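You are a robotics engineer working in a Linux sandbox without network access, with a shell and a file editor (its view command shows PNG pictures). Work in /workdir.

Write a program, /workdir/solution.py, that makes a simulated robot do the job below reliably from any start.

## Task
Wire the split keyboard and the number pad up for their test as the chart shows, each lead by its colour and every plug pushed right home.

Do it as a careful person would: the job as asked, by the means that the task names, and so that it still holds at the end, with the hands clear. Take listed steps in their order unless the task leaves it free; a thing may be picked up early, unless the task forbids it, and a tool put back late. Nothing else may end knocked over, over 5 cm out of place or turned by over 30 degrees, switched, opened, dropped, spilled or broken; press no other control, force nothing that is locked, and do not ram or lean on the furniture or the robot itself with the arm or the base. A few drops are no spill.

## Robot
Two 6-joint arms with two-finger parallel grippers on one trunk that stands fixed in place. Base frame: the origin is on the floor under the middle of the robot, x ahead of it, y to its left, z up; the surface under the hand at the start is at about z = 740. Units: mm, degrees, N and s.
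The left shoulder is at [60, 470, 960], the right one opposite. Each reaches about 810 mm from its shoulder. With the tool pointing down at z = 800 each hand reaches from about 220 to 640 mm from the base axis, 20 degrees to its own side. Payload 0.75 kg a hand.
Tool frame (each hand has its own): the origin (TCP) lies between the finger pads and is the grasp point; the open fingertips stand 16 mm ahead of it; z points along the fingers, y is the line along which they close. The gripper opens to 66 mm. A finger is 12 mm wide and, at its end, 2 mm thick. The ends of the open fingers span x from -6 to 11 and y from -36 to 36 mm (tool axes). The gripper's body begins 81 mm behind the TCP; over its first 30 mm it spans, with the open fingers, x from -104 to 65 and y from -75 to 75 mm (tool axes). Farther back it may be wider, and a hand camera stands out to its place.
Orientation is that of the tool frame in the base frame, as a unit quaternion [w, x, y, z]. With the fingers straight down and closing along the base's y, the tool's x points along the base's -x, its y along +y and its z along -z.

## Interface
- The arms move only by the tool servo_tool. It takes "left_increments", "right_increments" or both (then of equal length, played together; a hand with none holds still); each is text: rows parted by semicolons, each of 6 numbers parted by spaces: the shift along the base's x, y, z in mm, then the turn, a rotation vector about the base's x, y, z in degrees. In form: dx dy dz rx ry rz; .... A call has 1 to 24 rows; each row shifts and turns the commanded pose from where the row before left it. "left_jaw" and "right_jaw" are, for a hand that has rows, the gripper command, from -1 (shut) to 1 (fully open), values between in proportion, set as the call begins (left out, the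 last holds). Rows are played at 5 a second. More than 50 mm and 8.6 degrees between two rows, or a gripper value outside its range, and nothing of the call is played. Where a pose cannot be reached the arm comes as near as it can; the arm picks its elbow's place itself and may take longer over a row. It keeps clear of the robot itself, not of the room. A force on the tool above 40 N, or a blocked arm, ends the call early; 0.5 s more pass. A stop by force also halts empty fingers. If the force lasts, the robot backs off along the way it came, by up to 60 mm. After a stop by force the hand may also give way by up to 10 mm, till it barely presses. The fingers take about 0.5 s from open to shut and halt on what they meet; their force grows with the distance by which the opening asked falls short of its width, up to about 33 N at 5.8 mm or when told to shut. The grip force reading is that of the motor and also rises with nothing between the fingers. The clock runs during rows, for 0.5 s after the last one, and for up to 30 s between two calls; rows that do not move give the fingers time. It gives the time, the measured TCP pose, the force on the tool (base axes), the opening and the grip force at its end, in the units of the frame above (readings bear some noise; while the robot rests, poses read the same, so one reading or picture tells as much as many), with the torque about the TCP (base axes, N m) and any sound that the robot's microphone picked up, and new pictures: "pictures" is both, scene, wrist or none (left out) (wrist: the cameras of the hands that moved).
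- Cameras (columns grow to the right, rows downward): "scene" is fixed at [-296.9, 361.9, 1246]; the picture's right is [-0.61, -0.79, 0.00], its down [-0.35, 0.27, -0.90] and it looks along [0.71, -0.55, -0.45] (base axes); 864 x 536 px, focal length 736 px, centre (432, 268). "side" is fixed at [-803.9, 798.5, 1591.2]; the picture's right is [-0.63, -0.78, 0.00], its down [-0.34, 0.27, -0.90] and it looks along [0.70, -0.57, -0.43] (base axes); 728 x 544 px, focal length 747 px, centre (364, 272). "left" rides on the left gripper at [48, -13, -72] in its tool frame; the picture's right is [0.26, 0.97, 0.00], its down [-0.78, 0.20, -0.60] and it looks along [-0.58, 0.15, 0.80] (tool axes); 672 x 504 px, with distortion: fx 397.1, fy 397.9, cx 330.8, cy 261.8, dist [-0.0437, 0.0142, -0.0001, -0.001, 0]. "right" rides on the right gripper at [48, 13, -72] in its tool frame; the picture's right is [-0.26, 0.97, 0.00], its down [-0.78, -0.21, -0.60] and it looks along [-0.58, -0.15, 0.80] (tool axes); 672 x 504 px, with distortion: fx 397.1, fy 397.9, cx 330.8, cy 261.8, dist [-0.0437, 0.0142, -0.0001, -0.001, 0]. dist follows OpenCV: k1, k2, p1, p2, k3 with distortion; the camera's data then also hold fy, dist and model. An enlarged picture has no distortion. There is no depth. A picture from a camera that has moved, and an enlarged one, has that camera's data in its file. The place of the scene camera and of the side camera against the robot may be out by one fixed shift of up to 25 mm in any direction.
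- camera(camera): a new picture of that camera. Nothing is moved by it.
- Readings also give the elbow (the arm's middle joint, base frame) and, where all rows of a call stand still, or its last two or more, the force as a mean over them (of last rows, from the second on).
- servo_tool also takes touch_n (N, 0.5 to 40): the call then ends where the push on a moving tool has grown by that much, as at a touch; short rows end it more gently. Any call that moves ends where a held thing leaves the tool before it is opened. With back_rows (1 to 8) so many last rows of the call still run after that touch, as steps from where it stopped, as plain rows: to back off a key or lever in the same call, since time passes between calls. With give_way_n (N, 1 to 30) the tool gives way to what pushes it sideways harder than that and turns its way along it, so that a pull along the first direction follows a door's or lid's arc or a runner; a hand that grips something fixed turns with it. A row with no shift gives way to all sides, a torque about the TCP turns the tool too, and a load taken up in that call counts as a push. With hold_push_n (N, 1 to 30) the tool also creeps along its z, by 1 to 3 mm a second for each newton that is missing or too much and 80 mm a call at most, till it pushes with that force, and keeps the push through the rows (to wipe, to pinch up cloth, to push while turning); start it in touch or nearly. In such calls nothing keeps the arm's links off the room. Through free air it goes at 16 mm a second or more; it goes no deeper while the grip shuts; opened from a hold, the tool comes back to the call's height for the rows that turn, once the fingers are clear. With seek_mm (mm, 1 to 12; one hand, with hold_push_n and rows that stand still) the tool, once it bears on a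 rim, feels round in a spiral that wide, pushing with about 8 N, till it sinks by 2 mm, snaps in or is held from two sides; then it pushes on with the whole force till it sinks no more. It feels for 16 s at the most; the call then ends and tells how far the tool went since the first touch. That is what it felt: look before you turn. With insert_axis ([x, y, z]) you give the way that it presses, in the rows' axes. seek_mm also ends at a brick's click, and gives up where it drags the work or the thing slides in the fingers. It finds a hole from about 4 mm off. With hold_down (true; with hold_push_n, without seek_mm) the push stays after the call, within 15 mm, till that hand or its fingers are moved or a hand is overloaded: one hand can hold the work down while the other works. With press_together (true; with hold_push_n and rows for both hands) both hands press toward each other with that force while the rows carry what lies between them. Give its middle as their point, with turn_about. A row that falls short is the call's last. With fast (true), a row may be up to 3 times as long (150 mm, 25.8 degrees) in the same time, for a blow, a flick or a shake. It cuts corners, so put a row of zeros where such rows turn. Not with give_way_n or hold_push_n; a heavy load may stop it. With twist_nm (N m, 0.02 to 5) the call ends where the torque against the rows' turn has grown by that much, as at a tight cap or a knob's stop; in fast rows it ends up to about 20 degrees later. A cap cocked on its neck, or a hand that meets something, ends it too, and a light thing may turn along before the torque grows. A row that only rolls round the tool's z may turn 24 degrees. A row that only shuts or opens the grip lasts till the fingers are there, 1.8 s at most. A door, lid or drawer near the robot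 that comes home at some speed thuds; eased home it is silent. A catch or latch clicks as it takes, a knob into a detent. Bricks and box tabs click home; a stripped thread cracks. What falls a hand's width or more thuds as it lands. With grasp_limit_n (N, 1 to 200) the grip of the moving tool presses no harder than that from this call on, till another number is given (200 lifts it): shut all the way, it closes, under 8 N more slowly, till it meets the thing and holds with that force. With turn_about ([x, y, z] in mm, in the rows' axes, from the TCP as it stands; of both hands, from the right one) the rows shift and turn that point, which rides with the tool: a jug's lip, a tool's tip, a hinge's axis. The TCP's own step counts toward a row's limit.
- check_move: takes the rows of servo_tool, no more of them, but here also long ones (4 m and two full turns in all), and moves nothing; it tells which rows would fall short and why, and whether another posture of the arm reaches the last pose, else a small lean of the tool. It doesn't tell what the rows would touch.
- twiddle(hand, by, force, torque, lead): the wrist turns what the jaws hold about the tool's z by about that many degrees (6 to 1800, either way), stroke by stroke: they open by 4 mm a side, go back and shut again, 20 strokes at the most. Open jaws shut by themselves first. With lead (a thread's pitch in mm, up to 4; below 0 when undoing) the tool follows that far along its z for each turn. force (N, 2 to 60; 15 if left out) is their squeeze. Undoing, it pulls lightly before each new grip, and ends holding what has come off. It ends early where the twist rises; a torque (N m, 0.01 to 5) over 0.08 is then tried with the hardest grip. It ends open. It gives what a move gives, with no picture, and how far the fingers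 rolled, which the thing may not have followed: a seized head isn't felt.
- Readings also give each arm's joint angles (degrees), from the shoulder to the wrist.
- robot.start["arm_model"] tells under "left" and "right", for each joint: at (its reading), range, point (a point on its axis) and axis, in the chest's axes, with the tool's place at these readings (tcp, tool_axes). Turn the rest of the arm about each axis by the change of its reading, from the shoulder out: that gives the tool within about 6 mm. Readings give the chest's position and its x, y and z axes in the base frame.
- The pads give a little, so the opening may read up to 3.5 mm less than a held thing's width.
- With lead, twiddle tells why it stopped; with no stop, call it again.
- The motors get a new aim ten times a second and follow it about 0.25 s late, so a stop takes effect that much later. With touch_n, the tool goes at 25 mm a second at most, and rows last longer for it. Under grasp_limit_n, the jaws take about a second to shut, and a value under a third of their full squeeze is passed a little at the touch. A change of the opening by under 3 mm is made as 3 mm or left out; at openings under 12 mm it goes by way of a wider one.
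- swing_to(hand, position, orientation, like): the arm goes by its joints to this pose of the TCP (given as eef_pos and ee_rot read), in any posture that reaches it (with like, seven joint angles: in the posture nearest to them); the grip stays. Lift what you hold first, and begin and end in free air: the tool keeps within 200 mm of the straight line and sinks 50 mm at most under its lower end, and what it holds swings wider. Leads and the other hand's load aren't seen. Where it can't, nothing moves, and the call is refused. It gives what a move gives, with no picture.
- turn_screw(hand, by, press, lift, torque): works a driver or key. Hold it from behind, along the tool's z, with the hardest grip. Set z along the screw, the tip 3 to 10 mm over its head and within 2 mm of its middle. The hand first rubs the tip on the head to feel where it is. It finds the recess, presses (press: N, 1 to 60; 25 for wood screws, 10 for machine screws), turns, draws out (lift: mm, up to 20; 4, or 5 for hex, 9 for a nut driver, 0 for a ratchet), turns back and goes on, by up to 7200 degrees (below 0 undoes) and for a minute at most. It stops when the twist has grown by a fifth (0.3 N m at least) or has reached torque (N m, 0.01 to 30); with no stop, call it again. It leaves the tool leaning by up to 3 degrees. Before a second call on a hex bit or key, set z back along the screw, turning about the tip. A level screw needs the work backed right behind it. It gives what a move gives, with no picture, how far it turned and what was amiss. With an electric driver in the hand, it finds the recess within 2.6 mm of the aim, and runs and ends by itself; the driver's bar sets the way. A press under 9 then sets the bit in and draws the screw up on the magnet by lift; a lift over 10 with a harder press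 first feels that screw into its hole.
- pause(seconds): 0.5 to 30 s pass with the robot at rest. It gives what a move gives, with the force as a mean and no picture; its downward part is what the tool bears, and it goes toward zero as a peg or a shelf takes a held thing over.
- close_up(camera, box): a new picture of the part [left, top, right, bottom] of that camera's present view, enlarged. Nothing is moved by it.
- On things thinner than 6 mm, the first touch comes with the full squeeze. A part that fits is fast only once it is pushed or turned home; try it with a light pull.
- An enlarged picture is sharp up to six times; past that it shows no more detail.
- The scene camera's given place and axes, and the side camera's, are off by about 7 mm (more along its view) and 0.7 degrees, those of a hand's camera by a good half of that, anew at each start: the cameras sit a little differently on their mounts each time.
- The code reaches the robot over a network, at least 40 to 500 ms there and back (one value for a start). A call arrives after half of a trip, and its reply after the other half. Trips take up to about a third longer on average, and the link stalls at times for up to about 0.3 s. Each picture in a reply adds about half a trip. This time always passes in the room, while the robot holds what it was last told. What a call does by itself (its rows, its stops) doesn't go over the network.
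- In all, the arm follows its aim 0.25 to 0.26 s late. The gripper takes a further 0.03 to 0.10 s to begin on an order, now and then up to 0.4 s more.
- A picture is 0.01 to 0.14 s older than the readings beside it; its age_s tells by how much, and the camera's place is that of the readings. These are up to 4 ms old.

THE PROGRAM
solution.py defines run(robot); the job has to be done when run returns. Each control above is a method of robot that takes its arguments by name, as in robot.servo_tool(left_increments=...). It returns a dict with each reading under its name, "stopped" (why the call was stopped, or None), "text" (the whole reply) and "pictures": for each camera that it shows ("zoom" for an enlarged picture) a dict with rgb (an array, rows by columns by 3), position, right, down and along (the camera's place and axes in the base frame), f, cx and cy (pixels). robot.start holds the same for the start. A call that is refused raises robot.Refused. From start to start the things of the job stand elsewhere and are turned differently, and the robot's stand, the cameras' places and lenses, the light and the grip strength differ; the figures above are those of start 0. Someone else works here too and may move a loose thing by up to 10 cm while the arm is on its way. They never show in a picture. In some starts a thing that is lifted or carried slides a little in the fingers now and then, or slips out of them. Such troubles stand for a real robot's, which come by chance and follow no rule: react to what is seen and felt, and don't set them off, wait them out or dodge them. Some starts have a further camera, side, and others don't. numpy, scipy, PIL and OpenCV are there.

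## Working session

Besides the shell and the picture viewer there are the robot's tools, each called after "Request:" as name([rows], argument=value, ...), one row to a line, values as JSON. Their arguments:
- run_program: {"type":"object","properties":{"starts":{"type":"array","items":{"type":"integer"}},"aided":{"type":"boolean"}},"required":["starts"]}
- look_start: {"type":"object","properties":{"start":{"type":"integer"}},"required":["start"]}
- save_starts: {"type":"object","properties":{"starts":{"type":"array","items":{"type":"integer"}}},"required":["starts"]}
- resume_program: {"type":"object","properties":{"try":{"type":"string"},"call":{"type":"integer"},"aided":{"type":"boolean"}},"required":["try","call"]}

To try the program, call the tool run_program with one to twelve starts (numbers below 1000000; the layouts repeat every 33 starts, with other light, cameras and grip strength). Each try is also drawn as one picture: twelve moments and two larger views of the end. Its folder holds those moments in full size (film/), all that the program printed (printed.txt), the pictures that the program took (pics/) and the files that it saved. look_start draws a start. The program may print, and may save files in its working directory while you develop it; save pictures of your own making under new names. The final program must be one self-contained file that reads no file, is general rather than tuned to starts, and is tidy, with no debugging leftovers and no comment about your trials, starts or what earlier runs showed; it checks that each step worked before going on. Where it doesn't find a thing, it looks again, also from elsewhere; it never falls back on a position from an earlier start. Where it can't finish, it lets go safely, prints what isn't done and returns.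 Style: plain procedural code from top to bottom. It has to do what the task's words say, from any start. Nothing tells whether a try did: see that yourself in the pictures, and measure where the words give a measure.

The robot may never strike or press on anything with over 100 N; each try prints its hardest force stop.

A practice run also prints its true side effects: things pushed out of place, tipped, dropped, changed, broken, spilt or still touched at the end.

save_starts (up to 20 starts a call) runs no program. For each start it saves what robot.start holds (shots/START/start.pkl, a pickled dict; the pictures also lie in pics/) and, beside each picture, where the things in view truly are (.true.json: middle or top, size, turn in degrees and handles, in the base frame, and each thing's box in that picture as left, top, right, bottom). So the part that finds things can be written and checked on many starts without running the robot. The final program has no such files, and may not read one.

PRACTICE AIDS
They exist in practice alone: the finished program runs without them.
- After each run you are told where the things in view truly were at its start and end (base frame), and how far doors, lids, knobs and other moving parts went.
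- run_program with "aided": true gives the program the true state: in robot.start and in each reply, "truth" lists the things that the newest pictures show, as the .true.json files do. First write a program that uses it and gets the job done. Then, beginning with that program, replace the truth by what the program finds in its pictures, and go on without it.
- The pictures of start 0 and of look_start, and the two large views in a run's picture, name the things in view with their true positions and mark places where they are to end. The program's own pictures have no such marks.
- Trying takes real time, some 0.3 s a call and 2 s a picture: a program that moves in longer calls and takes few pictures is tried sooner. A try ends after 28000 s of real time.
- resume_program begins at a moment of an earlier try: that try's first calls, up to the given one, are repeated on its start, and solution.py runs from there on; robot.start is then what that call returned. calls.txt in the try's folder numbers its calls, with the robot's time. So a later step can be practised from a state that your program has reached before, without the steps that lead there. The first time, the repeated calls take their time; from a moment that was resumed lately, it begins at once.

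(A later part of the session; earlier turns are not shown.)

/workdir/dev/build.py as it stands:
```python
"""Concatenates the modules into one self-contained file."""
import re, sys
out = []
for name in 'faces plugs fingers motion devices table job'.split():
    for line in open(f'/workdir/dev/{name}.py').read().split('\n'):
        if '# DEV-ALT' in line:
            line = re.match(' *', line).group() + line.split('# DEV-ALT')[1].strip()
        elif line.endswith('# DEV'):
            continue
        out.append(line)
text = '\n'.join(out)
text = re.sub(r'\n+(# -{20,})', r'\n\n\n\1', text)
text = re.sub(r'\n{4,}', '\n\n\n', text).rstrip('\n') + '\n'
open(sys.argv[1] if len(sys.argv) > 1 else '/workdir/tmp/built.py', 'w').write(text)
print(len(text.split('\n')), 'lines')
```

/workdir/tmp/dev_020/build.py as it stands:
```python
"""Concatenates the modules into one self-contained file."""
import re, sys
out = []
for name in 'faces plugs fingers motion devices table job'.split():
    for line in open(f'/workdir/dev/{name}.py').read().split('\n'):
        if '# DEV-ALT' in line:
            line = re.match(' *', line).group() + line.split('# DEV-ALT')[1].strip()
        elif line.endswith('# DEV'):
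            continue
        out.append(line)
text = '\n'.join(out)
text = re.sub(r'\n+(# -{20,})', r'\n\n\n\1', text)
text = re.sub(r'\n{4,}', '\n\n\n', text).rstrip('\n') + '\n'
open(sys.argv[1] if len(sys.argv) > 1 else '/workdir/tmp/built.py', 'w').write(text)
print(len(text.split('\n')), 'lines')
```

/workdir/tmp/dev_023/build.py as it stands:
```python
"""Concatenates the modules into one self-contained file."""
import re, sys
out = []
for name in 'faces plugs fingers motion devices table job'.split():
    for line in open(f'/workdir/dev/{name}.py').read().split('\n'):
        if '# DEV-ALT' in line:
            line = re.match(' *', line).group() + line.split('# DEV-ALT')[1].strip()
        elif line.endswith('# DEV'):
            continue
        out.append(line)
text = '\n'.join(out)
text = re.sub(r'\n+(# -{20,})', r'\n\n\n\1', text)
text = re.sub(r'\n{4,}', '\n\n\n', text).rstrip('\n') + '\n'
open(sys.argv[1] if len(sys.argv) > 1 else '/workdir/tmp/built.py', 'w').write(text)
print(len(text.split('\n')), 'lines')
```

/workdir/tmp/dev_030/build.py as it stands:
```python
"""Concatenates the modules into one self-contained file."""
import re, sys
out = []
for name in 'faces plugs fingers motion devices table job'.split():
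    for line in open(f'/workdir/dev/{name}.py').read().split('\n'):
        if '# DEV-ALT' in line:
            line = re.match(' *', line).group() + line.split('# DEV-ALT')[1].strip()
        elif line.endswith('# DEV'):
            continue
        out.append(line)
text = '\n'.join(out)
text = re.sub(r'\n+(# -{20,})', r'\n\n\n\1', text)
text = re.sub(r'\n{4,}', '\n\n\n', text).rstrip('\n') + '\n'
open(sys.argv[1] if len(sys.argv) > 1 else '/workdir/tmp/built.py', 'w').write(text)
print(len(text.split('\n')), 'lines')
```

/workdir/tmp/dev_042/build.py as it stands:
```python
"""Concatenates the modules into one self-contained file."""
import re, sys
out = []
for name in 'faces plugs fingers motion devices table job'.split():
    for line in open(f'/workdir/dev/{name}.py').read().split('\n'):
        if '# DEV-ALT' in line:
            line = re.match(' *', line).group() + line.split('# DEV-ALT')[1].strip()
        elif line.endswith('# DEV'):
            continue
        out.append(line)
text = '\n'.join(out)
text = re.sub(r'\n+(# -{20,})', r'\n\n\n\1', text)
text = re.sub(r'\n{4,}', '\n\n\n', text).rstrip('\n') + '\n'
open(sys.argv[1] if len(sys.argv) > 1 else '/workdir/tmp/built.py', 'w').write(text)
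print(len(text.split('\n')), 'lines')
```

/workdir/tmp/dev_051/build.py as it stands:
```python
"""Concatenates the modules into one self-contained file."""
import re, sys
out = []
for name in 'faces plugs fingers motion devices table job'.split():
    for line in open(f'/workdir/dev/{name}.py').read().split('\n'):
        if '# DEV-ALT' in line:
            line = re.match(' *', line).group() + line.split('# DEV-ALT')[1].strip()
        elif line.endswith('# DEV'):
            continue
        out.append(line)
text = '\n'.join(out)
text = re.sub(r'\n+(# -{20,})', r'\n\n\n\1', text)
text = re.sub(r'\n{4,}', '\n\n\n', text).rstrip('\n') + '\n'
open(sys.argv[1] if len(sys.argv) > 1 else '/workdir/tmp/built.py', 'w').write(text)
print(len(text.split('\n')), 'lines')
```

```bash
cd /workdir; python dev/build.py tmp/solution_051.py; cp -r dev tmp/dev_051; sed -n 1,420p tmp/solution_051.py
```

```text
1714 lines
"""Wires the split keyboard and the number pad up for their test, as the chart shows.

All seeing is done with the hands' cameras. Lengths are in millimetres; a pose is a 4 x 4 matrix in the base frame.
"""
import itertools

import cv2
import numpy as np
from numpy.linalg import inv as inverse, norm
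from PIL import Image, ImageDraw, ImageFont
from scipy.spatial.transform import Rotation


# ---------------------------------------------------------------- geometry and pictures


def turn(vector):
    return Rotation.from_rotvec(vector).as_matrix()


def turn_vector(matrix):
    return Rotation.from_matrix(matrix).as_rotvec()


def frame(axes=np.eye(3), origin=(0, 0, 0)):
    pose = np.eye(4)
    pose[:3, :3], pose[:3, 3] = axes, origin
    return pose


def nudge(step):
    """A small change of pose, from a shift and a rotation vector."""
    return frame(turn(step[3:]), step[:3])


def gap(start, end):
    """The step of the nudge that takes one frame to the other."""
    change = inverse(start) @ end
    return np.r_[change[:3, 3], turn_vector(change[:3, :3])]


def place(pose, points):
    return np.asarray(points, float) @ pose[:3, :3].T + pose[:3, 3]


def moved(pose, shift):
    return frame(pose[:3, :3], pose[:3, 3] + shift)


def heading(pose):
    """The turn of a hand or a plug about the vertical, in degrees."""
    return np.degrees(np.arctan2(-pose[0, 1], pose[1, 1]))


def solve(misses, step, doubt, rounds=4):
    """Robust least squares: misses gives rows of errors in units of their noise; step is expected within doubt of zero."""
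    for _ in range(rounds):
        now = misses(step)
        slope = np.stack([(misses(step + 1e-3 * unit) - now).ravel() * 1e3 for unit in np.diag(doubt)], 1)
        change = np.zeros(len(step))
        for width in (8, 4, 2):
            left = now + (slope @ change).reshape(now.shape)
            weighted = slope.T * np.repeat(1 / (1 + (left ** 2).sum(1) / width ** 2), now.shape[1])
            change = -np.linalg.solve(weighted @ slope + np.eye(len(step)), weighted @ now.ravel() + step / doubt)
        step = step + change * doubt
    return step


def make_view(picture):
    """A picture with its camera's data; 'clear' is 1 where nothing on the hand hides the view."""
    rgb = picture['rgb'].astype(np.float32)
    axes = np.array([picture['right'], picture['down'], picture['along']]).T
    return {'rgb': rgb, 'soft': cv2.GaussianBlur(rgb, (0, 0), 1.0), 'grey': rgb.mean(axis=2),
            'clear': np.ones(rgb.shape[:2], np.float32),
            'pose': frame(Rotation.from_matrix(axes).as_matrix(), picture['position']),
            'focal': np.array([picture['f'], picture.get('fy', picture['f'])]),
            'centre': np.array([picture['cx'], picture['cy']]),
            'dist': np.array(picture.get('dist', np.zeros(5)), float)}


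def pixels(view, points):
    local = place(inverse(view['pose']), points)
    flat = np.clip(local[..., :2] / np.maximum(local[..., 2:], 1.0), -2, 2)
    x, y = flat[..., 0], flat[..., 1]
    k1, k2, p1, p2, k3 = view['dist']
    r2 = x * x + y * y
    radial = 1 + r2 * (k1 + r2 * (k2 + r2 * k3))
    bent = np.stack([x * radial + 2 * p1 * x * y + p2 * (r2 + 2 * x * x),
                     y * radial + p1 * (r2 + 2 * y * y) + 2 * p2 * x * y], -1)
    return bent * view['focal'] + view['centre']


def sample(image, spots):
    return cv2.remap(image, spots.astype(np.float32), None, cv2.INTER_LINEAR)


def hiding(view, solids, margin):
    """The view, less what these convex solids hide; the margin is in millimetres at the fingertips."""
    hidden = np.zeros(view['clear'].shape, np.uint8)
    for corners in solids:
        cv2.fillConvexPoly(hidden, cv2.convexHull(np.int32(np.round(pixels(view, corners)))), 1)
    size = 2 * int(margin * view['focal'][0] / 95) + 1
    return {**view, 'clear': view['clear'] * (cv2.dilate(hidden, np.ones((size, size))) == 0)}


def straight_edges(view, far):
    """The long straight edges over the table up to x = far: the normals of their planes through the camera, and their lengths."""
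    grey = np.uint8(np.clip(view['grey'] * 120 / np.median(view['grey']), 0, 255))
    ends = cv2.createLineSegmentDetector().detect(grey)[0].reshape(-1, 2, 2)
    flat = cv2.undistortPoints(((ends - view['centre']) / view['focal']).reshape(-1, 1, 2), np.eye(3), view['dist'])
    rays = np.dstack([flat.reshape(-1, 2, 2), np.ones((len(ends), 2))]) @ view['pose'][:3, :3].T
    eye, middles, lengths = view['pose'][:3, 3], rays.mean(1), norm(ends[:, 0] - ends[:, 1], axis=1)
    keep = (lengths > 25) & (middles[:, 0] * (eye[2] - 800) < middles[:, 2] * (eye[0] - far))
    keep &= sample(cv2.erode(view['clear'], np.ones((7, 7))), ends.mean(1)[:, None])[:, 0] > 0.99
    normals = np.cross(rays[keep, 0], rays[keep, 1])
    return normals / norm(normals, axis=1)[:, None], lengths[keep]


# ---------------------------------------------------------------- the faces of the devices
# A face's frame: origin in its middle, level with the sockets; x into the device, z up.
# Sockets: kind and place across. Words: place across and down, width, height. Screws and plate: half their width.

MOUTHS = {'small jack': (4.7, 4.7), 'large jack': (7.6, 7.6), 'power': (6.7, 6.7),
          'narrow usb': (9.6, 3.7), 'wide usb': (13.2, 5.7)}
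FACES = {
    'right half': {'sockets': {'LINK': ('small jack', 35)}, 'screws': 55,
                   'words': [('LINK', 20.05, -0.22, 13.8, 4.5)]},
    'left half': {'sockets': {'LINK': ('small jack', -35), 'USB': ('narrow usb', 35)}, 'screws': 55,
                  'words': [('LINK', -19.7, -0.22, 13.8, 4.5), ('USB', 20.1, -0.22, 13.6, 4.6)]},
    'number pad': {'sockets': {'USB': ('narrow usb', 10)}, 'screws': 41,
                   'words': [('USB', -5.15, -0.22, 13.6, 4.6)]},
    'tester': {'sockets': {'PAD': ('wide usb', -72), 'KEYS': ('wide usb', -24),
                           'MIC': ('large jack', 24), 'POWER': ('power', 72)}, 'plate': 96,
               'words': [('PAD', -71.8, -15.3, 21.4, 7.6), ('KEYS', -23.9, -15.3, 28.7, 7.8),
                         ('MIC', 23.9, -15.3, 19.1, 7.8), ('POWER', 71.9, -15.2, 32.2, 6.2),
                         ('KEY', -50.4, 25, 23.9, 8.3), ('MATRIX', -12, 25, 44.9, 8.3), ('TESTER', 38.5, 25, 48, 8.3)]},
    'microphone': {'sockets': {'OUT': ('large jack', 0)}, 'plate': 28.05,
                   'words': [('OUT', 0.05, -15.3, 23, 7.8), ('MICROPHONE', -0.2, 25.05, 49.9, 5.4)]},
    'supply': {'sockets': {'OUT': ('power', 0)}, 'plate': 31,
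               'words': [('OUT', 0.05, -15.3, 23, 7.8), ('SUPPLY', -8, 25.2, 37.5, 6.8)]},
}
FINE = 6.0  # pixels a millimetre, in pictures of a face


def on_face(across, down, depth=0.0):
    return np.array([depth, -across, -down], float)


def face_marks(device):
    """What there is to know a face by: for each mark its name, its centre, its look and how exactly it can be placed."""
    face, marks = FACES[device], []

    def add(name, centre, ink, error):
        look = -cv2.GaussianBlur(ink.astype(np.float32), (0, 0), 0.25 * FINE)
        marks.append({'name': name, 'centre': centre, 'look': look, 'error': error})

    def canvas(width, height):
        return np.meshgrid(*[np.arange(-int(size * FINE / 2), int(size * FINE / 2) + 1) / FINE for size in (width, height)])

    def soft(inside):
        return np.clip(inside * FINE + 0.5, 0, 1)

    def oval(width, height, margin):
        u, v = canvas(width + 2 * margin, height + 2 * margin)
        return soft((1 - np.hypot(2 * u / width, 2 * v / height)) * height / 2)

    for text, across, down, width, height in face['words']:
        sheet = Image.new('L', (90 * len(text), 130))
        ImageDraw.Draw(sheet).text((10, 10), text, 255, ImageFont.load_default(80), stroke_width=2)
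        size = (int(width * FINE / 2) * 2 + 1, int(height * FINE / 2) * 2 + 1)
        ink = np.array(sheet.crop(sheet.getbbox()).resize(size, Image.BOX)) / 255
        add('word', on_face(across, down), np.pad(ink, int(1.5 * FINE)), 0.2)
    for kind, across in face['sockets'].values():
        width, height = MOUTHS[kind]
        u, v = canvas(width + 4, height + 4)
        slot = soft(width / 2 - abs(u)) * soft(height / 2 - abs(v))
        add('mouth', on_face(across, 0), slot if 'usb' in kind else oval(width, height, 2), 0.06)
    if 'screws' in face:
        for side in (-1, 1):
            add('screw', on_face(side * face['screws'], -11.65, 5), oval(4.5, 3.5, 1.3), 0.15)
    else:
        u, v = canvas(8, 8)
        for side, (level, end) in itertools.product((-1, 1), ((-24.1, -1), (33.65, 1))):
            add('corner', on_face(side * (face['plate'] - 2), level), 1 - soft(2 - side * u) * soft(2 - end * v), 0.1)
    return marks


def flatten(view, layer, face, centre, half_size, density=FINE):
    """A layer of the view as it falls on a plane parallel to the face, around a centre."""
    u, v = np.meshgrid(*[np.arange(-half, half + 1) / density for half in half_size])
    return sample(view[layer], pixels(view, place(face, centre + np.stack([0 * u, -u, -v], -1))))


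def half_size_of(mark):
    return np.array(mark['look'].shape[::-1]) // 2


def view_of(views, face, mark):
    """The first of the views that shows the mark, or None."""
    return next((view for view in views
                 if flatten(view, 'clear', face, mark['centre'], half_size_of(mark) // 3, FINE / 3).mean() > 0.9), None)


def likeness(view, face, mark, reach, density=FINE):
    """How like the mark the picture is, for each shift within reach."""
    half = np.ceil(half_size_of(mark) * density / FINE).astype(int)
    look = cv2.resize(mark['look'], tuple(2 * half + 1), interpolation=cv2.INTER_AREA)
    seen = flatten(view, 'grey', face, mark['centre'], half + np.round(np.array(reach) * density).astype(int), density)
    contrast = cv2.matchTemplate(seen, look - look.mean(), cv2.TM_CCORR) / (look.std() * look.size)
    return cv2.matchTemplate(seen, look, cv2.TM_CCOEFF_NORMED) * np.clip(contrast / 3, 0, 1)


def peak(score):
    """Where a map of scores is highest, counted from its middle, and how high."""
    row, column = np.unravel_index(np.argmax(score), score.shape)
    at = np.array([column, row], float)
    for axis, line in enumerate((score[row], score[:, column])):
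        i = int(at[axis])
        if 0 < i < len(line) - 1:
            at[axis] += 0.5 * (line[i - 1] - line[i + 1]) / (line[i - 1] - 2 * line[i] + line[i + 1] - 1e-9)
    return at - np.array(score.shape[::-1]) // 2, score[row, column]


def vote(view, face, marks, reach, density=1.5):
    """The face, slid in its plane to where most of its marks are seen, and how strongly they agree."""
    slack = np.ones((3, 3))
    total = sum(cv2.dilate(np.clip(likeness(view, face, mark, reach, density) - 0.3, 0, 1) ** 2, slack) * mark['look'].size ** 0.25
                for mark in marks)
    shift, score = peak(cv2.blur(total, slack.shape))
    return face @ frame(origin=on_face(*shift / density)), score


def fit_face(views, face, marks, reaches, least, doubt, prior=None):
    """The face's pose from its marks, in views from one place; also the marks that agree, with their scores, and how many are in view."""
    prior = face if prior is None else prior
    eye = views[0]['pose'][:3, 3]
    for reach in reaches:
        shown = [(mark, view) for mark in marks if (view := view_of(views, face, mark))]
        found = [(mark, *peak(likeness(view, face, mark, (reach, reach)))) for mark, view in shown]
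        found = [(mark, shift / FINE, score) for mark, shift, score in found if score > least]
        if not found:
            return face, [], len(shown)
        centres = np.array([mark['centre'] for mark, _, _ in found])
        errors = np.array([[mark['error'] * max(1, reach)] for mark, _, _ in found])
        seen = place(face, [mark['centre'] + on_face(*shift) for mark, shift, _ in found])

        def misses(step):
            back = inverse(prior @ nudge(step))
            start, rays = place(back, eye), (seen - eye) @ back[:3, :3].T
            return (centres - start - rays * (centres[:, :1] - start[0]) / rays[:, :1])[:, 1:]

        step = solve(lambda step: misses(step) / errors, gap(prior, face), doubt)
        face = prior @ nudge(step)
    return face, [(mark, score) for (mark, _, score), miss in zip(found, misses(step)) if norm(miss) < 0.7], len(shown)


def seek_face(view, marks, guess, spread):
    """Searches for a face within a spread (depth, across, down) of a guess. Gives its pose and a quality from 0 to 1."""
    ray = guess[:3, 3] - view['pose'][:3, 3]
    steps = int(np.ceil(spread[0] / ray[0] / 0.07))
    tried = [vote(view, moved(guess, ray * (np.exp(0.07 * step) - 1)) @ frame(turn([roll, 0, 0])), marks, spread[1:])
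             for step in range(-steps, steps + 1) for roll in np.radians([-6, -3, 0, 3, 6])]
    fits = []
    for face, _ in sorted(tried, key=lambda trial: -trial[1])[:4]:
        face, found, shown = fit_face([view], face, marks, (3, 2, 5, 1), 0.55, np.r_[20, 20, 20, np.radians([1, 1, 4])], frame(origin=face[:3, 3]))
        fits.append((face, sum(score for _, score in found) / max(shown, 3.5, 0.5 * len(marks))))
    return max(fits, key=lambda fit: fit[1])


def face_patches(views, face, marks):
    """The marks as small pieces of the picture of a face, to know it again by when the fingers hide most of it."""
    patches = []
    for mark in marks:
        wide = half_size_of(mark)[0] - int(1.2 * FINE) * (mark['name'] == 'mouth')
        pieces = max(1, round(wide / (3.5 * FINE))) if mark['name'] == 'word' else 1
        for piece in range(pieces):
            patch = {**mark, 'centre': mark['centre'] + on_face((2 * piece + 1 - pieces) * wide / pieces / FINE, 0),
                     'look': mark['look'][:, :2 * (wide // pieces) + 1]}
            view = view_of(views, face, patch)
            seen = flatten(view, 'grey', face, patch['centre'], half_size_of(patch)) if view else np.zeros(1)
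            if seen.std() > 2 and seen.min() > 0:
                patches.append({**patch, 'look': seen, 'error': min(mark['error'], 0.1)})
            elif pieces == 1:
                patches.append({**mark, 'error': 0.2})
    return patches


# ---------------------------------------------------------------- the plugs
# A plug's frame: origin in its shoulder, where the pin leaves the body; x toward the tip, z up.

TABLE = 740.0
BODY, BOOT = 28.0, 10.0  # the lengths of a plug's body and of the boot behind it
MIDDLE = np.array([-BODY / 2, 0, 0])
CORD = 4.5  # the thickness of a lead
ON_EDGE = ' on edge'  # a flat plug that stands on its narrow side counts as a kind of its own
BODIES = {'small jack': (10.87, 10.87), 'large jack': (14.83, 14.83), 'power': (11.86, 11.86),  # width, height
          'narrow usb': (15, 8.9), 'narrow usb on edge': (8.9, 15), 'wide usb': (16, 9.9), 'wide usb on edge': (9.9, 16)}
PINS = {'small jack': (14, 3.4, 3.4), 'large jack': (30, 6.25, 6.25), 'power': (9.5, 5.5, 5.5),  # length, width, height
        'narrow usb': (6.5, 8.3, 2.6), 'narrow usb on edge': (6.5, 2.6, 8.3), 'wide usb': (9, 12, 4.6), 'wide usb on edge': (9, 4.6, 12)}
LEADS = {'black': 353, 'white': 334, 'yellow': 332, 'blue': 481, 'red': 308}  # how far apart the middles of a lead's plugs can lie
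TINTS = {'red': (1, -1, 0), 'yellow': (0, 1, -1), 'blue': (-1, 0, 1),
         'white': (1 / 3, 1 / 3, 1 / 3), 'black': (-1 / 3, -1 / 3, -1 / 3)}  # mixes of red, green and blue that grow with each colour


def plug_parts(kind):
    """The corner points of the convex parts of a plug: body, boot and pin."""
    (width, height), (length, broad, thick) = BODIES[kind], PINS[kind]
    angles = np.radians(np.arange(0, 360, 15) + 7.5)
    circle = np.stack([np.cos(angles), np.sin(angles)], 1)

    def ring(x, width, height, radius):
        return np.c_[np.full(len(angles), x), np.sign(circle) * [width / 2 - radius, height / 2 - radius] + radius * circle]

    flat = 'usb' in kind
    bevel = 1.4 if flat else 1.1
    body = [ring(x, width - 2 * less, height - 2 * less, (bevel if flat else width / 2) - less)
            for depth, less in ((0, bevel), (0.3 * bevel, 0.3 * bevel), (bevel, 0)) for x in (-depth, depth - BODY)]
    boot = [ring(x, 2 * radius, 2 * radius, radius) for x, radius in ((-BODY, 3.8), (-BODY - BOOT, 2.8))]
    pin = [ring(x, broad - 2 * less, thick - 2 * less, 0.1 if flat else broad / 2 - less)
           for x, less in ((0, 0), (length - 2, 0), (length, 0.7 if flat else 0.25 * broad))]
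    return [np.vstack(part) for part in (body, boot, pin)]


def outline(view, pose, parts, spacing):
    """Points on the visible outline of a plug, their outward directions in the picture, and which lie on the pin."""
    shown = [pixels(view, place(pose, part)).astype(np.float32) for part in parts]
    hulls = [cv2.convexHull(spots, returnPoints=False)[:, 0] for spots in shown]
    rims = [spots[hull] for spots, hull in zip(shown, hulls)]
    from_ahead = place(inverse(pose), view['pose'][:3, 3])[0] > 0
    rows = []
    for index, (part, hull, rim) in enumerate(zip(parts, hulls, rims)):
        covers = rims[:1] if index else rims[1:2 + from_ahead]
        ring = np.vstack([rim, rim[:1]])
        run = np.r_[0, np.cumsum(norm(np.diff(ring, axis=0), axis=1))]
        for at in np.arange(spacing / 2, run[-1], spacing):
            k = np.searchsorted(run, at) - 1
            share = (at - run[k]) / (run[k + 1] - run[k])
            out = (ring[k + 1] - ring[k])[::-1] * [1, -1] / (run[k + 1] - run[k])
            probe = tuple(map(float, ring[k] + share * (ring[k + 1] - ring[k]) + 2 * out))
            point = part[hull[k]] * (1 - share) + part[hull[(k + 1) % len(hull)]] * share
            if point[0] > 0.5 - BODY - BOOT and all(cv2.pointPolygonTest(cover, probe, False) < 0 for cover in covers):
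                rows.append(np.r_[point, out, index])
    rows = np.reshape(rows, (-1, 6))
    return rows[:, :3], rows[:, 3:5], rows[:, 5] == 2


def find_edges(view, colour, spots, outs, on_pin, reach):
    """For each point of an outline: where the nearest sharp edge lies, how sharp it is (0 to 1), and whether it is in view."""
    steps = np.arange(-int(reach) - 2, int(reach) + 3)
    sides = np.stack([-outs[:, 1], outs[:, 0]], 1)
    grid = spots[:, None] + steps[None, :, None] * outs[:, None]
    rgb = np.mean([cv2.remap(view['soft'], (grid + k * sides[:, None]).astype(np.float32), None, cv2.INTER_LINEAR,
                             borderMode=cv2.BORDER_REPLICATE) for k in (-3, -1.5, 0, 1.5, 3)], 0)
    level, own = rgb.mean(2), rgb @ TINTS[colour]
    fall = np.where(on_pin[:, None], abs(level[:, :-2] - level[:, 2:]), own[:, :-2] - own[:, 2:]) / (level.mean(1, keepdims=True) + 15)
    crests = np.clip(fall[:, 1:-1], 0, None) * (fall[:, 1:-1] >= fall[:, :-2]) * (fall[:, 1:-1] > fall[:, 2:])
    best = np.argmax(np.sqrt(crests) * np.exp(-0.5 * (steps[2:-2] / reach) ** 2), 1)
    rows = np.arange(len(spots))
    before, at, after = (fall[rows, best + k] for k in range(3))
    offset = steps[2:-2][best] + np.clip(0.5 * (before - after) / (before - 2 * at + after - 1e-9), -1, 1)
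    shown = sample(view['clear'], spots[:, None] + np.array([-3, 3])[:, None] * outs[:, None]).min(1) > 0.99
    return spots + outs * offset[:, None], shown * crests[rows, best] ** 2 / (crests[rows, best] ** 2 + 0.06 ** 2), shown


def fit_plug(view, kind, colour, guess, doubt):
    """The pose of a plug from its outline, and the share of that outline that the picture bears out."""
    parts, middle, step = plug_parts(kind), frame(origin=MIDDLE), np.zeros(6)

    def posed(step):
        return guess @ middle @ nudge(step) @ inverse(middle)

    def offsets(step):
        return ((pixels(view, place(posed(step), points)) - edges) * outs).sum(1) / scale

    for reach in (3, 2, 1.5, 1, 0.6, 0.4):
        scale = view['focal'][0] / norm(posed(step)[:3, 3] - view['pose'][:3, 3])
        points, outs, on_pin = outline(view, posed(step), parts, 1.2 * scale)
        if len(points) < 8:
            return guess, 0.0
        edges, sharp, shown = find_edges(view, colour, pixels(view, place(posed(step), points)), outs, on_pin, max(2, reach * scale))
        weight = sharp * np.where(on_pin, 0.6 if 'usb' in kind else 0.3, 1) / (reach / 4)
        step = solve(lambda step: (offsets(step) * weight)[:, None], step, doubt, 2)
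    return posed(step), (sharp * np.exp(-0.5 * (offsets(step) / max(0.25, 0.9 / scale)) ** 2)).sum() / max(shown.sum(), 0.3 * len(shown))


def table_map(view, plane, low, high, density=1):
    """The view as it falls on a part of a frame's x-y plane (rows along x), and where it is clear."""
    x, y = np.meshgrid(*[np.arange(start, end, 1 / density) for start, end in zip(low, high)], indexing='ij')
    spots = pixels(view, place(plane, np.stack([x, y, 0 * x], -1)))
    return sample(view['rgb'], spots), cv2.erode(np.float32(sample(view['clear'], spots) > 0.99), np.ones((3, 3)))


def colour_share(rgb, clear, colour):
    """From 0 to 1: whether a pixel of a map of the table may have a lead's colour."""
    light = rgb.mean(2)
    if colour not in ('white', 'black'):
        return clear * np.clip((rgb @ TINTS[colour] / (light + 8) - (0.5 if colour == 'red' else 0.3)) / 0.2, 0, 1)
    plain = clear * np.clip((0.45 - np.ptp(rgb, axis=2) / (light + 15)) / 0.1, 0, 1)
    sign = 1 if colour == 'white' else -1
    even = cv2.morphologyEx(clear * sign * np.log((cv2.blur(light, (3, 3)) + 8) / (np.median(light) + 8)), cv2.MORPH_CLOSE, np.ones((7, 7)))
    return plain * np.clip((cv2.morphologyEx(even, cv2.MORPH_TOPHAT, np.ones((35, 35))) - 0.08) / 0.15, 0, 1)


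def spot_plugs(view, kind, colour, low, high):
    """Where plugs of a colour seem to lie in a part of the table: (score, pose), the best first."""
    width, height = BODIES[kind]
    level, eye = TABLE + height / 2, view['pose'][:3, 3]
    rgb, clear = table_map(view, frame(origin=(0, 0, level)), low, high)
    own = np.float32(colour_share(rgb, clear, colour))
    seeds = 2 * np.argwhere(cv2.blur(own, (5, 5))[::2, ::2] > 0.6)
    if not len(seeds):
        return []
    rgb = cv2.GaussianBlur(rgb, (0, 0), 0.7)
    light = rgb.mean(2)
    rise = np.stack(np.gradient(rgb @ TINTS[colour]), -1) * (clear / (light + 10))[..., None]
    rise -= cv2.GaussianBlur(np.clip(rise, -0.05, 0.05), (0, 0), 3)  # shadows have soft edges
    rise = cv2.GaussianBlur(np.float32(rise / np.hypot(norm(rise, axis=2, keepdims=True), 0.05)), (0, 0), 0.8)
    layers, nearby = np.dstack([rise, own, 1 - clear]), cv2.dilate(cv2.blur(own, (3, 3)), np.ones((15, 15)))
    # Edges of the plug seen from above: place along it, half-width there, half-height there; ends have a half-width of zero.
    end = BODY / 2
```

```bash
cd /workdir; for d in runs/0[0-3]*_* runs/04[0-7]_*; do rm -f $d/cp_*.pkl; rm -rf $d/pics $d/v; done; du -sh runs; df -h . | tail -1; du -sh runs/051_start308/* | tail -12
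```

```text
18G	runs
/dev/vda        252G   20G   62G  24% /
24M	runs/051_start308/cp_0782_blue_left_half.pkl
24M	runs/051_start308/cp_0786_red_right_half.pkl
24M	runs/051_start308/cp_0789_red_left_half.pkl
2.2M	runs/051_start308/film
1.1M	runs/051_start308/film.png
192K	runs/051_start308/marks.pkl
596K	runs/051_start308/moves.pkl
104K	runs/051_start308/out.txt
88M	runs/051_start308/pics
0	runs/051_start308/printed.txt
4.0K	runs/051_start308/solution.py
91M	runs/051_start308/v
```

```bash
cd /workdir; sed -n 420,800p tmp/solution_051.py
```

```text
    end = BODY / 2
    edges = [(x, width / 2, height / 2) for x in np.linspace(3 - end, end - 3, 5)]
    edges += [(-end - x, radius, radius) for x, radius in ((6, 3.2), (14, CORD / 2), (20, CORD / 2))]
    slopes, yaws = (seeds + low - eye[:2]) / (eye[2] - level), np.radians(np.arange(0, 360, 6))
    scores = np.zeros((len(seeds), len(yaws)))
    for k, yaw in enumerate(yaws):
        along, across = turn([0, 0, yaw])[:2, :2].T

        def at(points, image=layers):
            return sample(image, (seeds[:, None] + points)[..., ::-1])

        def falling(points, out):
            seen = at(points)
            return np.clip(-seen[..., :2] @ out, 0, 1) + 0.25 * seen[..., 3]

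        x, side, top = np.transpose(edges)
        slant = abs(slopes @ across)[:, None]
        reach = np.where((side != top) & ('usb' in kind), side + 0.8 * top * slant, np.hypot(side, top * slant))
        flanks = [falling(x[:, None] * along + sign * reach[..., None] * across, sign * across) for sign in (-1, 1)]
        reach = end + 0.3 * height * abs(slopes @ along)[:, None, None]
        corners = np.outer((-1, 1), across) * (width / 2 - 2)
        ends = [falling(sign * reach * along + corners, sign * along).mean(1) for sign in (-1, 1)]
        filled = at(np.outer((-9, -3, 3, 9), along))[..., 2:].sum(2).mean(1)
        cord = at(np.outer((-1, 1), along) * (end + 42), nearby) @ (1, -1)
        parts = [flank[:, :5].mean(1) for flank in flanks] + [np.mean(flanks, (0, 2), where=np.arange(8) > 4), np.mean(ends, 0)]
        scores[:, k] = np.prod(parts, 0) ** 0.25 * filled * (1 + 0.1 * cord)
        if colour == 'black':  # only its bright pin tells it from a shadow or a gap
            lights = at(np.outer((end + 4, end + 4, end + 4, -6, 0, 6), along) + np.outer((0, -6, 6, 0, 0, 0), across), light) + 10
            scores[:, k] *= np.interp(lights[:, 0] / lights[:, 3:].mean(1), (1.1, 1.7), (0.6, 1))
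            scores[:, k] *= np.interp(lights[:, 0] / lights[:, 1:3].max(1), (0.9, 1.2), (1, 1.2))
    best, found = scores.max(1), []
    for index in np.argsort(-best)[:np.sum(best > 0.3)]:
        if all(norm(seeds[index] - seeds[other]) > 16 for other in found):
            found.append(index)
    return [(best[k], frame(turn([0, 0, yaws[scores[k].argmax()]]), np.r_[seeds[k] + low, level]) @ frame(origin=-MIDDLE))
            for k in found]


def level_frame(pose):
    return frame(turn([0, 0, np.radians(heading(pose))]), pose[:3, 3])


def roll_of(pose):
    """The turn of a plug about its own axis, in degrees."""
    return np.degrees(np.arctan2(pose[2, 1], pose[2, 2]))


def clutter_around(plug, views):
    """The points, in a plug's level frame, where other things have sharp edges; the first view that shows a place counts."""
    parts = [place(plug['pose'], part) for part in plug_parts(plug['kind'])]
    sharp, known = False, False
    for view in views:
        rgb, clear = table_map(hiding(view, parts, 0.4), level_frame(plug['pose']), (-160, -120), (60, 120), 2)
        steep = 2 * np.hypot(*np.gradient(np.log(cv2.GaussianBlur(rgb, (0, 0), 0.7) + 12), axis=(0, 1))).max(2)
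        clear = cv2.erode(clear, np.ones((2, 2))) > 0
        sharp, known = np.where(known, sharp, clear & (steep > 0.2)), known | clear
    return np.argwhere(sharp) / 2 + (-160, -120)


def cover_on(view, kind, pose):
    """For each small spot of a plug's back that shows another colour, how far it lies behind the shoulder."""
    width, height = BODIES[kind]
    rgb, clear = table_map(view, pose @ frame(origin=(0, 0, 0.4 * height)), (2 - BODY, -0.35 * width), (-1.5, 0.35 * width), 2)
    shade = np.log(rgb + 25)
    shade -= np.median(shade[clear == clear.max()], 0)
    return BODY - 2 - np.nonzero(clear * ((np.ptp(shade, axis=2) > 0.52) | (abs(shade.mean(2)) > 0.75)))[0] / 2


def is_covered(cover, behind=0):
    """Whether another lead lies on a plug; with a grip this far behind its shoulder, so that the fingers would catch it."""
    return np.sum(cover > behind - 8) > 60


# ---------------------------------------------------------------- the fingers, in the tool frame

TOE, HEEL = np.array([-2.1, 0, 15.7]), np.array([7.6, 0, 16])  # the corners of a fingertip, far from the camera and near it
PINCH = np.array([2.75, 0, 11.5])  # where the axis of a held plug passes between the fingertips
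FINGER = np.array([TOE, HEEL, (-2.1, 2.1, 15.7), (7.6, 2.1, 16), (-9, 1.9, -4), (11.9, 10.2, -4), (-9, 10, -4),
                   (-19.5, 4.8, -34), (-19.5, 23, -34), (16, 3.4, -24), (16.2, 18.3, -24),
                   (-28, 7, -58), (-28, 36, -58), (20, 7, -50), (22, 36, -58)])  # y counts from its pad
KNUCKLE = np.array([(22.5, 5.8, -43), (12.5, 5.3, -56), (22.5, 30, -43), (12.5, 30, -56)])  # it stands out toward the camera


def both_fingers(points, width):
    return [(points + (0, width / 2, 0)) * (1, side, 1) for side in (1, -1)]


def past_fingers(view, hand, width):
    """The view, less what the fingers of a hand at this pose hide."""
    return hiding(view, [place(hand, part) for part in both_fingers(FINGER, width) + both_fingers(KNUCKLE, width)], 0.4)


def fit_mount(view, width):
    """The camera's true place on the hand, from the outline of the fingertips in a view given in the tool frame, and a quality."""
    near, far = both_fingers(FINGER[[[4, 0], [0, 1], [3, 5]]], width)
    lines = np.vstack([near, far[:, ::-1]])
    points = (lines[:, :1] + np.diff(lines, axis=1) * np.linspace(0.1, 0.9, 12)[:, None]).reshape(-1, 3)
    along = np.diff(pixels(view, lines), axis=1)[:, 0]
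    outs = np.repeat(along[:, ::-1] * [1, -1] / norm(along, axis=1)[:, None], 12, 0)
    local = place(inverse(view['pose']), points)
    shifts = np.mgrid[-11:11.1:0.8, -11:11.1:0.8, -18:18.1:2].reshape(3, -1).T
    spots = pixels(view, place(view['pose'], local + shifts[:, None]))
    light = np.log(view['soft'].mean(2) + 8)
    contrast = np.clip(sample(light, spots + 3 * outs) - sample(light, spots - 3 * outs), -0.2, 0.2).mean(1)
    step = np.r_[shifts[contrast.argmax()], 0, 0, 0]

    def seen(step):
        return pixels(view, place(view['pose'] @ nudge(step), local))

    def misses(step):
        return (((seen(step) - edges) * outs).sum(1) * sharp * 4 / reach)[:, None]

    for reach in (6, 4, 3):
        edges, sharp, _ = find_edges(view, 'black', seen(step), outs, np.zeros(len(outs), bool), reach)
        step = solve(misses, step, np.r_[4, 4, 6, np.radians([0.3] * 3)], 2)
    return view['pose'] @ inverse(nudge(step)), np.mean(sharp * (abs(misses(step)[:, 0]) < 1))


# ---------------------------------------------------------------- moving the arms

DOWN = np.diag([-1.0, 1.0, -1.0])
JOINTS = [0, 1, 3, 4, 5, 6]  # which of the seven angles that are read belong to joints that move
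SLACK = np.radians([0.5, 1.3, 0.9, 0.45, 0.35, 0.35])  # how far a joint's aim can swing before friction lets it follow
STIFFNESS = np.array([80, 250, 225, 55, 110, 35]) * 1000.0  # N mm a radian
WEIGHT = np.array([0, 0, 8.5])  # the joints sag as under this load on the tool
MISREAD = np.radians([0.7, 0.5, 0.7, 3, 2, 3])  # how far a joint may truly stand from its reading
DRIFT = np.r_[14, 14, 24, np.radians([3.5] * 3)]  # the most by which the aim that the robot holds may differ from the one counted
REACH = 603.0  # how far the wrist can go from the shoulder
LEANT_BACK = np.radians(-32)  # the shoulder's angle beyond which the upper arm comes too near to the stand
LEAST_BEND = np.radians(8)  # of the wrist, as it is read
OPEN = 66.0
GRIPPER = np.array(list(itertools.product((-104, 57), (-75, 75), (-81, -111))))  # the corners of its body, in the tool frame
CAMERA = np.array([(68, -30, -62), (68, 30, -62)])


def hand_pose(position, yaw=0.0, tilt=0.0, lean=0.0):
    """Fingers down, tilted forward, leant to the side and then turned about the vertical (degrees)."""
    yaw, tilt, lean = np.radians([yaw, tilt, lean])
    return frame(turn([0, 0, yaw]) @ turn([lean, 0, 0]) @ turn([0, -tilt, 0]) @ DOWN, position)


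def read_pose(reply, side):
    return frame(Rotation.from_quat(np.roll(reply[side + '_ee_rot'], -1)).as_matrix(), reply[side + '_eef_pos'])


def make_arm(robot, side):
    model, chest = robot.start['arm_model'][side], np.array(robot.start['chest position'])
    axes = np.array(model['axis'])[JOINTS]
    pose = read_pose(robot.start, side)
    mount = inverse(pose) @ make_view(robot.start['pictures'][side])['pose']
    arm = {'robot': robot, 'side': side, 'axes': axes / norm(axes, axis=1)[:, None],
           'pivots': np.array(model['point'])[JOINTS] + chest, 'rest': np.radians(model['at'])[JOINTS],
           'limits': np.radians(model['range'])[JOINTS].T,
           'tool': frame(Rotation.from_matrix(np.array(model['tool_axes']).T).as_matrix(), model['tcp'] + chest),
           'aim': pose, 'drift': np.zeros(6), 'slack': SLACK, 'offsets': np.zeros(6), 'edges': [], 'least bend': LEAST_BEND, 'wall': -np.inf,
           'snapped': False, 'popped': False, 'stated mount': mount, 'mount': mount, 'view': make_view(robot.start['pictures'][side])}
    note(arm, robot.start)
    return arm


def note(arm, reply):
    """Takes over the readings of a reply. 'read' and 'aim' are poses as the robot counts them; 'pose' and 'joints' are corrected."""
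    side = arm['side']
    arm['read'], arm['width'], arm['force'] = read_pose(reply, side), reply[side + '_width'], np.array(reply[side + '_force'])
    arm['joints'] = joints_for(arm, arm['read'], np.radians(reply[side + '_joint angles'])[JOINTS])[0] + arm['offsets']
    arm['pose'] = pose_for(arm, arm['joints'])[0]


def pose_for(arm, joints):
    """The tool's pose at these joint angles, and how it moves with each of them."""
    pose, axes, pivots = np.eye(4), [], []
    for axis, pivot, swing in zip(arm['axes'], arm['pivots'], turn(arm['axes'] * (joints - arm['rest'])[:, None])):
        axes.append(pose[:3, :3] @ axis)
        pivots.append(place(pose, pivot))
        pose = pose @ frame(swing, pivot - swing @ pivot)
    pose = pose @ arm['tool']
    return pose, np.vstack([np.cross(axes, pose[:3, 3] - pivots).T, np.transpose(axes)])


def difference(start, end):
    """The shift and the turn from one pose to another, in the base's axes."""
    return np.r_[end[:3, 3] - start[:3, 3], turn_vector(end[:3, :3] @ start[:3, :3].T)]


def joints_for(arm, pose, joints):
    """The joint angles for a pose that lie nearest to the given ones, and whether they reach it."""
    scale = np.array([1, 1, 1, 200, 200, 200.0])
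    for _ in range(50):
        now, slope = pose_for(arm, joints)
        miss, slope = difference(now, pose) * scale, slope * scale[:, None]
        if norm(miss) < 0.002:
            break
        damping = np.eye(6) * (1 + 10 * norm(miss))
        joints = np.clip(joints + np.linalg.solve(slope.T @ slope + damping, slope.T @ miss), *arm['limits'])
    return joints, norm(miss) < 0.1


def wrist_room(joints, least):
    """The angle by which the wrist could bend back before it has this least bend; near straight, it would spin round."""
    return joints[4] * np.cos(joints[3]) + 9 * (joints[4] * np.sin(joints[3])) ** 2 - least


def bent(arm, pose, joints, least):
    """The pose, drawn in as far as the elbow needs and tilted back as far as the wrist needs, and its joint angles nearest to these."""
    out = place(pose @ inverse(arm['tool']), arm['pivots'][4]) - arm['pivots'][1]
    pose = moved(pose, min(0, np.sqrt(REACH ** 2 - out[2] ** 2) / norm(out[:2]) - 1) * out * (1, 1, 0))
    for _ in range(5):
        found = joints_for(arm, pose, joints)[0]
        if wrist_room(found, least) > -0.01:
            break
        pose = frame(turn(-0.7 * wrist_room(found, least) * pose_for(arm, found)[1][3:, 2]) @ pose[:3, :3], pose[:3, 3])
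    return pose, found


def posture(arm, pose):
    """The joint angles for a pose, or None if a joint has no room there or the gripper would meet the stand or the wall."""
    x, y, _ = place(pose, GRIPPER).min(0)
    if x < (180 if pose[2, 3] < 800 else 150) or y < arm['wall'] + 5 or abs(heading(pose)) > 160:
        return None
    out, sense = pose[:3, 3] - arm['pivots'][0], arm['axes'][0, 2]
    swing = np.degrees(np.arctan2(out[1], out[0])) * sense
    joints, reached = joints_for(arm, pose, np.radians([swing, 30, 90, 0, 55, swing - sense * heading(pose)]))
    room = np.minimum(joints - arm['limits'][0], arm['limits'][1] - joints).min()
    return joints if reached and room > np.radians(4) and joints[4] > 0 and joints[1] > LEANT_BACK else None


def can_reach(arm, pose):
    joints = posture(arm, pose)
    return joints is not None and wrist_room(joints, arm['least bend']) > np.radians(2)


def route(start, end, stride):
    """Evenly spaced poses up to end; the hand turns about the vertical by way of straight ahead."""
    yaws = np.radians([heading(start), heading(end)])
    first, last = (turn([0, 0, -yaw]) @ pose[:3, :3] for yaw, pose in zip(yaws, (start, end)))
    rest, shift = turn_vector(last @ first.T), end[:3, 3] - start[:3, 3]
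    count = int(max(norm(shift) / stride, np.degrees(abs(yaws[1] - yaws[0]) + norm(rest)) / 8)) + 1
    return [frame(turn([0, 0, np.interp(share, (0, 1), yaws)]) @ turn(share * rest) @ first, start[:3, 3] + share * shift)
            for share in np.arange(1, count + 1) / count]


def play(arm, poses, opening=None, **options):
    """Plays the poses as rows. Gives the reply of the last call."""
    side = arm['side']
    if opening is not None:
        options[side + '_jaw'] = float(np.clip(2 * opening / OPEN - 1, -1, 1))
    for first in range(0, len(poses), 24):
        part = [arm['aim']] + poses[first:first + 24]
        rows = [difference(a, b) * [1, 1, 1, *np.degrees([1, 1, 1])] for a, b in zip(part, part[1:])]
        options[side + '_increments'] = '; '.join(' '.join('%.4f' % value for value in row) for row in rows)
        reply = arm['robot'].servo_tool(**options)
        note(arm, reply)
        halted = reply['stopped'] or 'out of reach' in reply['text']
        arm['aim'] = arm['read'] if halted else part[-1]
        arm['snapped'] |= 'snap' in reply['text']
        arm['popped'] |= 'pop' in reply['text']
        if halted:
            reply['stopped'] = halted
            break
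    return reply


def drifted(pose, drift):
    """A pose shifted along the base's axes and turned about its own."""
    return frame(pose[:3, :3] @ turn(drift[3:]), pose[:3, 3] + drift[:3])


def aim_for(arm, joints, change, push=(0, 0, 0)):
    """What to command so that the soft joints, coming by this change, rest at these angles and give this push."""
    sag = (WEIGHT + push) @ pose_for(arm, joints)[1][:3] / STIFFNESS
    way = np.clip(change / np.radians(0.08), -1, 1)
    return drifted(pose_for(arm, joints - arm['offsets'] + sag + way * arm['slack'] / 2)[0], arm['drift'])


def learn_lag(arm, travel, change):
    """Learns from where the joints have come to rest, after this travel with this last change, how they lag behind their aim."""
    slope = pose_for(arm, arm['joints'])[1]
    aim = joints_for(arm, drifted(arm['aim'], -arm['drift']), arm['joints'])[0] + arm['offsets']
    lag = aim - arm['joints'] - WEIGHT @ slope[:3] / STIFFNESS
    way = np.where(abs(change) > np.radians(0.3), change, travel)
    followed = np.minimum(abs(travel), abs(way)) > np.radians(0.12)
    way = np.sign(np.where(followed, way, lag))
    error = (lag - way * arm['slack'] / 2) * (followed | (abs(lag) > arm['slack'] / 2))
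    far = np.interp(np.degrees(abs(travel).max()), (3, 20), (0, 1))
    drift = arm['drift'] + np.r_[slope[:3] @ error, slope[3:] @ error @ arm['pose'][:3, :3]] * (0.4 + 0.6 * far)
    arm['drift'] = np.clip(drift, -DRIFT, DRIFT)
    arm['slack'] = np.clip(arm['slack'] + error * way * 0.5 * (1 - far), 0.6 * SLACK, 2.5 * SLACK)


def go(arm, *targets, opening=None, stride=45, push=(0, 0, 0), free=True):
    """Moves through the targets; in free air it learns from how the joints lag. Gives the reply."""
    poses, before, joints, start = [arm['aim']], arm['joints'], arm['joints'], arm['pose']
    for target in targets:
        path = joints
        for pose in route(start, target, 100):
            coming, joints = joints, bent(arm, pose, joints, arm['least bend'])[1]
        change, start = joints - coming, target
        for pose in route(poses[-1], aim_for(arm, joints, change, push), stride):
            pose, path = bent(arm, pose, path, 0.7 * LEAST_BEND)
            poses += route(poses[-1], pose, 49)
    reply = play(arm, poses[1:] + poses[-1:], opening)
    if free and not reply['stopped']:
        learn_lag(arm, arm['joints'] - before, change)
    return reply


def settle(arm, target, within, tries=3, point=(0, 0, 0), **options):
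    """Goes to the target and corrects till a point of the tool lies within so much along each axis. Tells whether the way was free."""
    for _ in range(tries):
        if go(arm, target, **options)['stopped']:
            return False
        miss = place(arm['pose'], point) - place(target, point)
        if (abs(miss) < within).all():
            break
    return norm(miss) < 9


def look(arm, point=None, zoom=1.0):
    """A picture of the hand's camera; with a point, enlarged around that."""
    side = arm['side']
    if point is None:
        view = make_view(arm['robot'].camera(camera=side)['pictures'][side])
    else:
        size = np.array(arm['view']['grey'].shape[::-1])
        spot = pixels({**arm['view'], 'pose': arm['pose'] @ arm['mount']}, point)
        corner = np.clip(spot - size / zoom / 2, 0, size - size / zoom)
        box = [int(value) for value in np.r_[corner, corner + size / zoom]]
        view = make_view(arm['robot'].close_up(camera=side, box=box)['pictures']['zoom'])
    view['hand'] = view['pose'] @ inverse(arm['read'] @ arm['stated mount']) @ arm['pose']
    view['pose'] = view['hand'] @ arm['mount']
    view = past_fingers(view, view['hand'], arm['width'])
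    return view


def fit_offsets(arm):
    """How far the joints stand from their readings, by the edges seen so far: most run along the base's axes."""
    offsets = np.zeros(6)
    for width in np.radians([5, 3, 2, 1.2, 0.8, 0.5, 0.5, 0.4]):
        rows = [np.c_[np.eye(6), offsets] / MISREAD[:, None]]
        for joints, normals, lengths in arm['edges']:
            pose, slope = pose_for(arm, joints + offsets)
            normals = normals @ pose[:3, :3].T
            axes = np.eye(3)[abs(normals).argmin(1)]
            misses = (normals * axes).sum(1)
            weights = np.sqrt(lengths / 100) / np.radians(1) / (1 + (misses / width) ** 2)
            rows.append(np.c_[np.cross(normals, axes) @ slope[3:], misses] * weights[:, None])
        rows = np.vstack(rows)
        offsets = offsets - np.linalg.lstsq(rows[:, :6], rows[:, 6], rcond=None)[0]
    return offsets


def look_square(arm, far):
    """A picture of the hand's camera, whose straight edges up to x = far are first used to correct the joints' readings."""
    view, joints = look(arm), arm['joints'] - arm['offsets']
    normals, lengths = straight_edges(view, far)
    arm['edges'].append((joints, normals @ view['hand'][:3, :3], lengths))
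    arm['offsets'] = fit_offsets(arm)
    arm['joints'], arm['least bend'] = joints + arm['offsets'], LEAST_BEND + max(0, arm['offsets'][4])
    arm['pose'] = pose_for(arm, arm['joints'])[0]
    view.update(hand=arm['pose'], pose=arm['pose'] @ arm['mount'])
    return view


# ---------------------------------------------------------------- the devices

ROW = {'right half': (-8, 452, 0), 'left half': (0, 305, 0), 'number pad': (-8, 178, 0),
       'tester': (0, 0, 0), 'microphone': (0, -167, 0), 'supply': (0, -270, 0)}  # roughly where the faces stand, from the tester's
BENCH = np.array([(-250, -420), (0, 580)])  # the corners of the table before the devices, likewise; a wall stands along its right end
SOCKET_HEIGHT = 780.0
CAPSULE = np.array([(30, 0, 55), (30, 0, 70), (30, 0, 85)])  # the part of the microphone that stands out above the row, from its face
PARK = {'left': (280, 330, 1000), 'right': (280, -470, 1000)}
CARRY = 825.0  # a height of the hand at which it clears the leads and the plugs that are in


def fly(arm, target, opening=None):
    """Takes the empty hand to a pose in free air, over all that lies between."""
    start = arm['pose']
    level = max(900.0, min(start[2, 3], target[2, 3]))
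    near = norm(start[:2, 3] - target[:2, 3]) < 110 and abs(heading(start) - heading(target)) < 30
    over = [moved(pose, (0, max(0, arm['wall'] + 140 - pose[1, 3]), max(0, level - pose[2, 3]))) for pose in (start, target)]
    return go(arm, *[pose for pose, end in zip(over, (start, target)) if not near and norm(pose - end) > 5], target, opening=opening)
```

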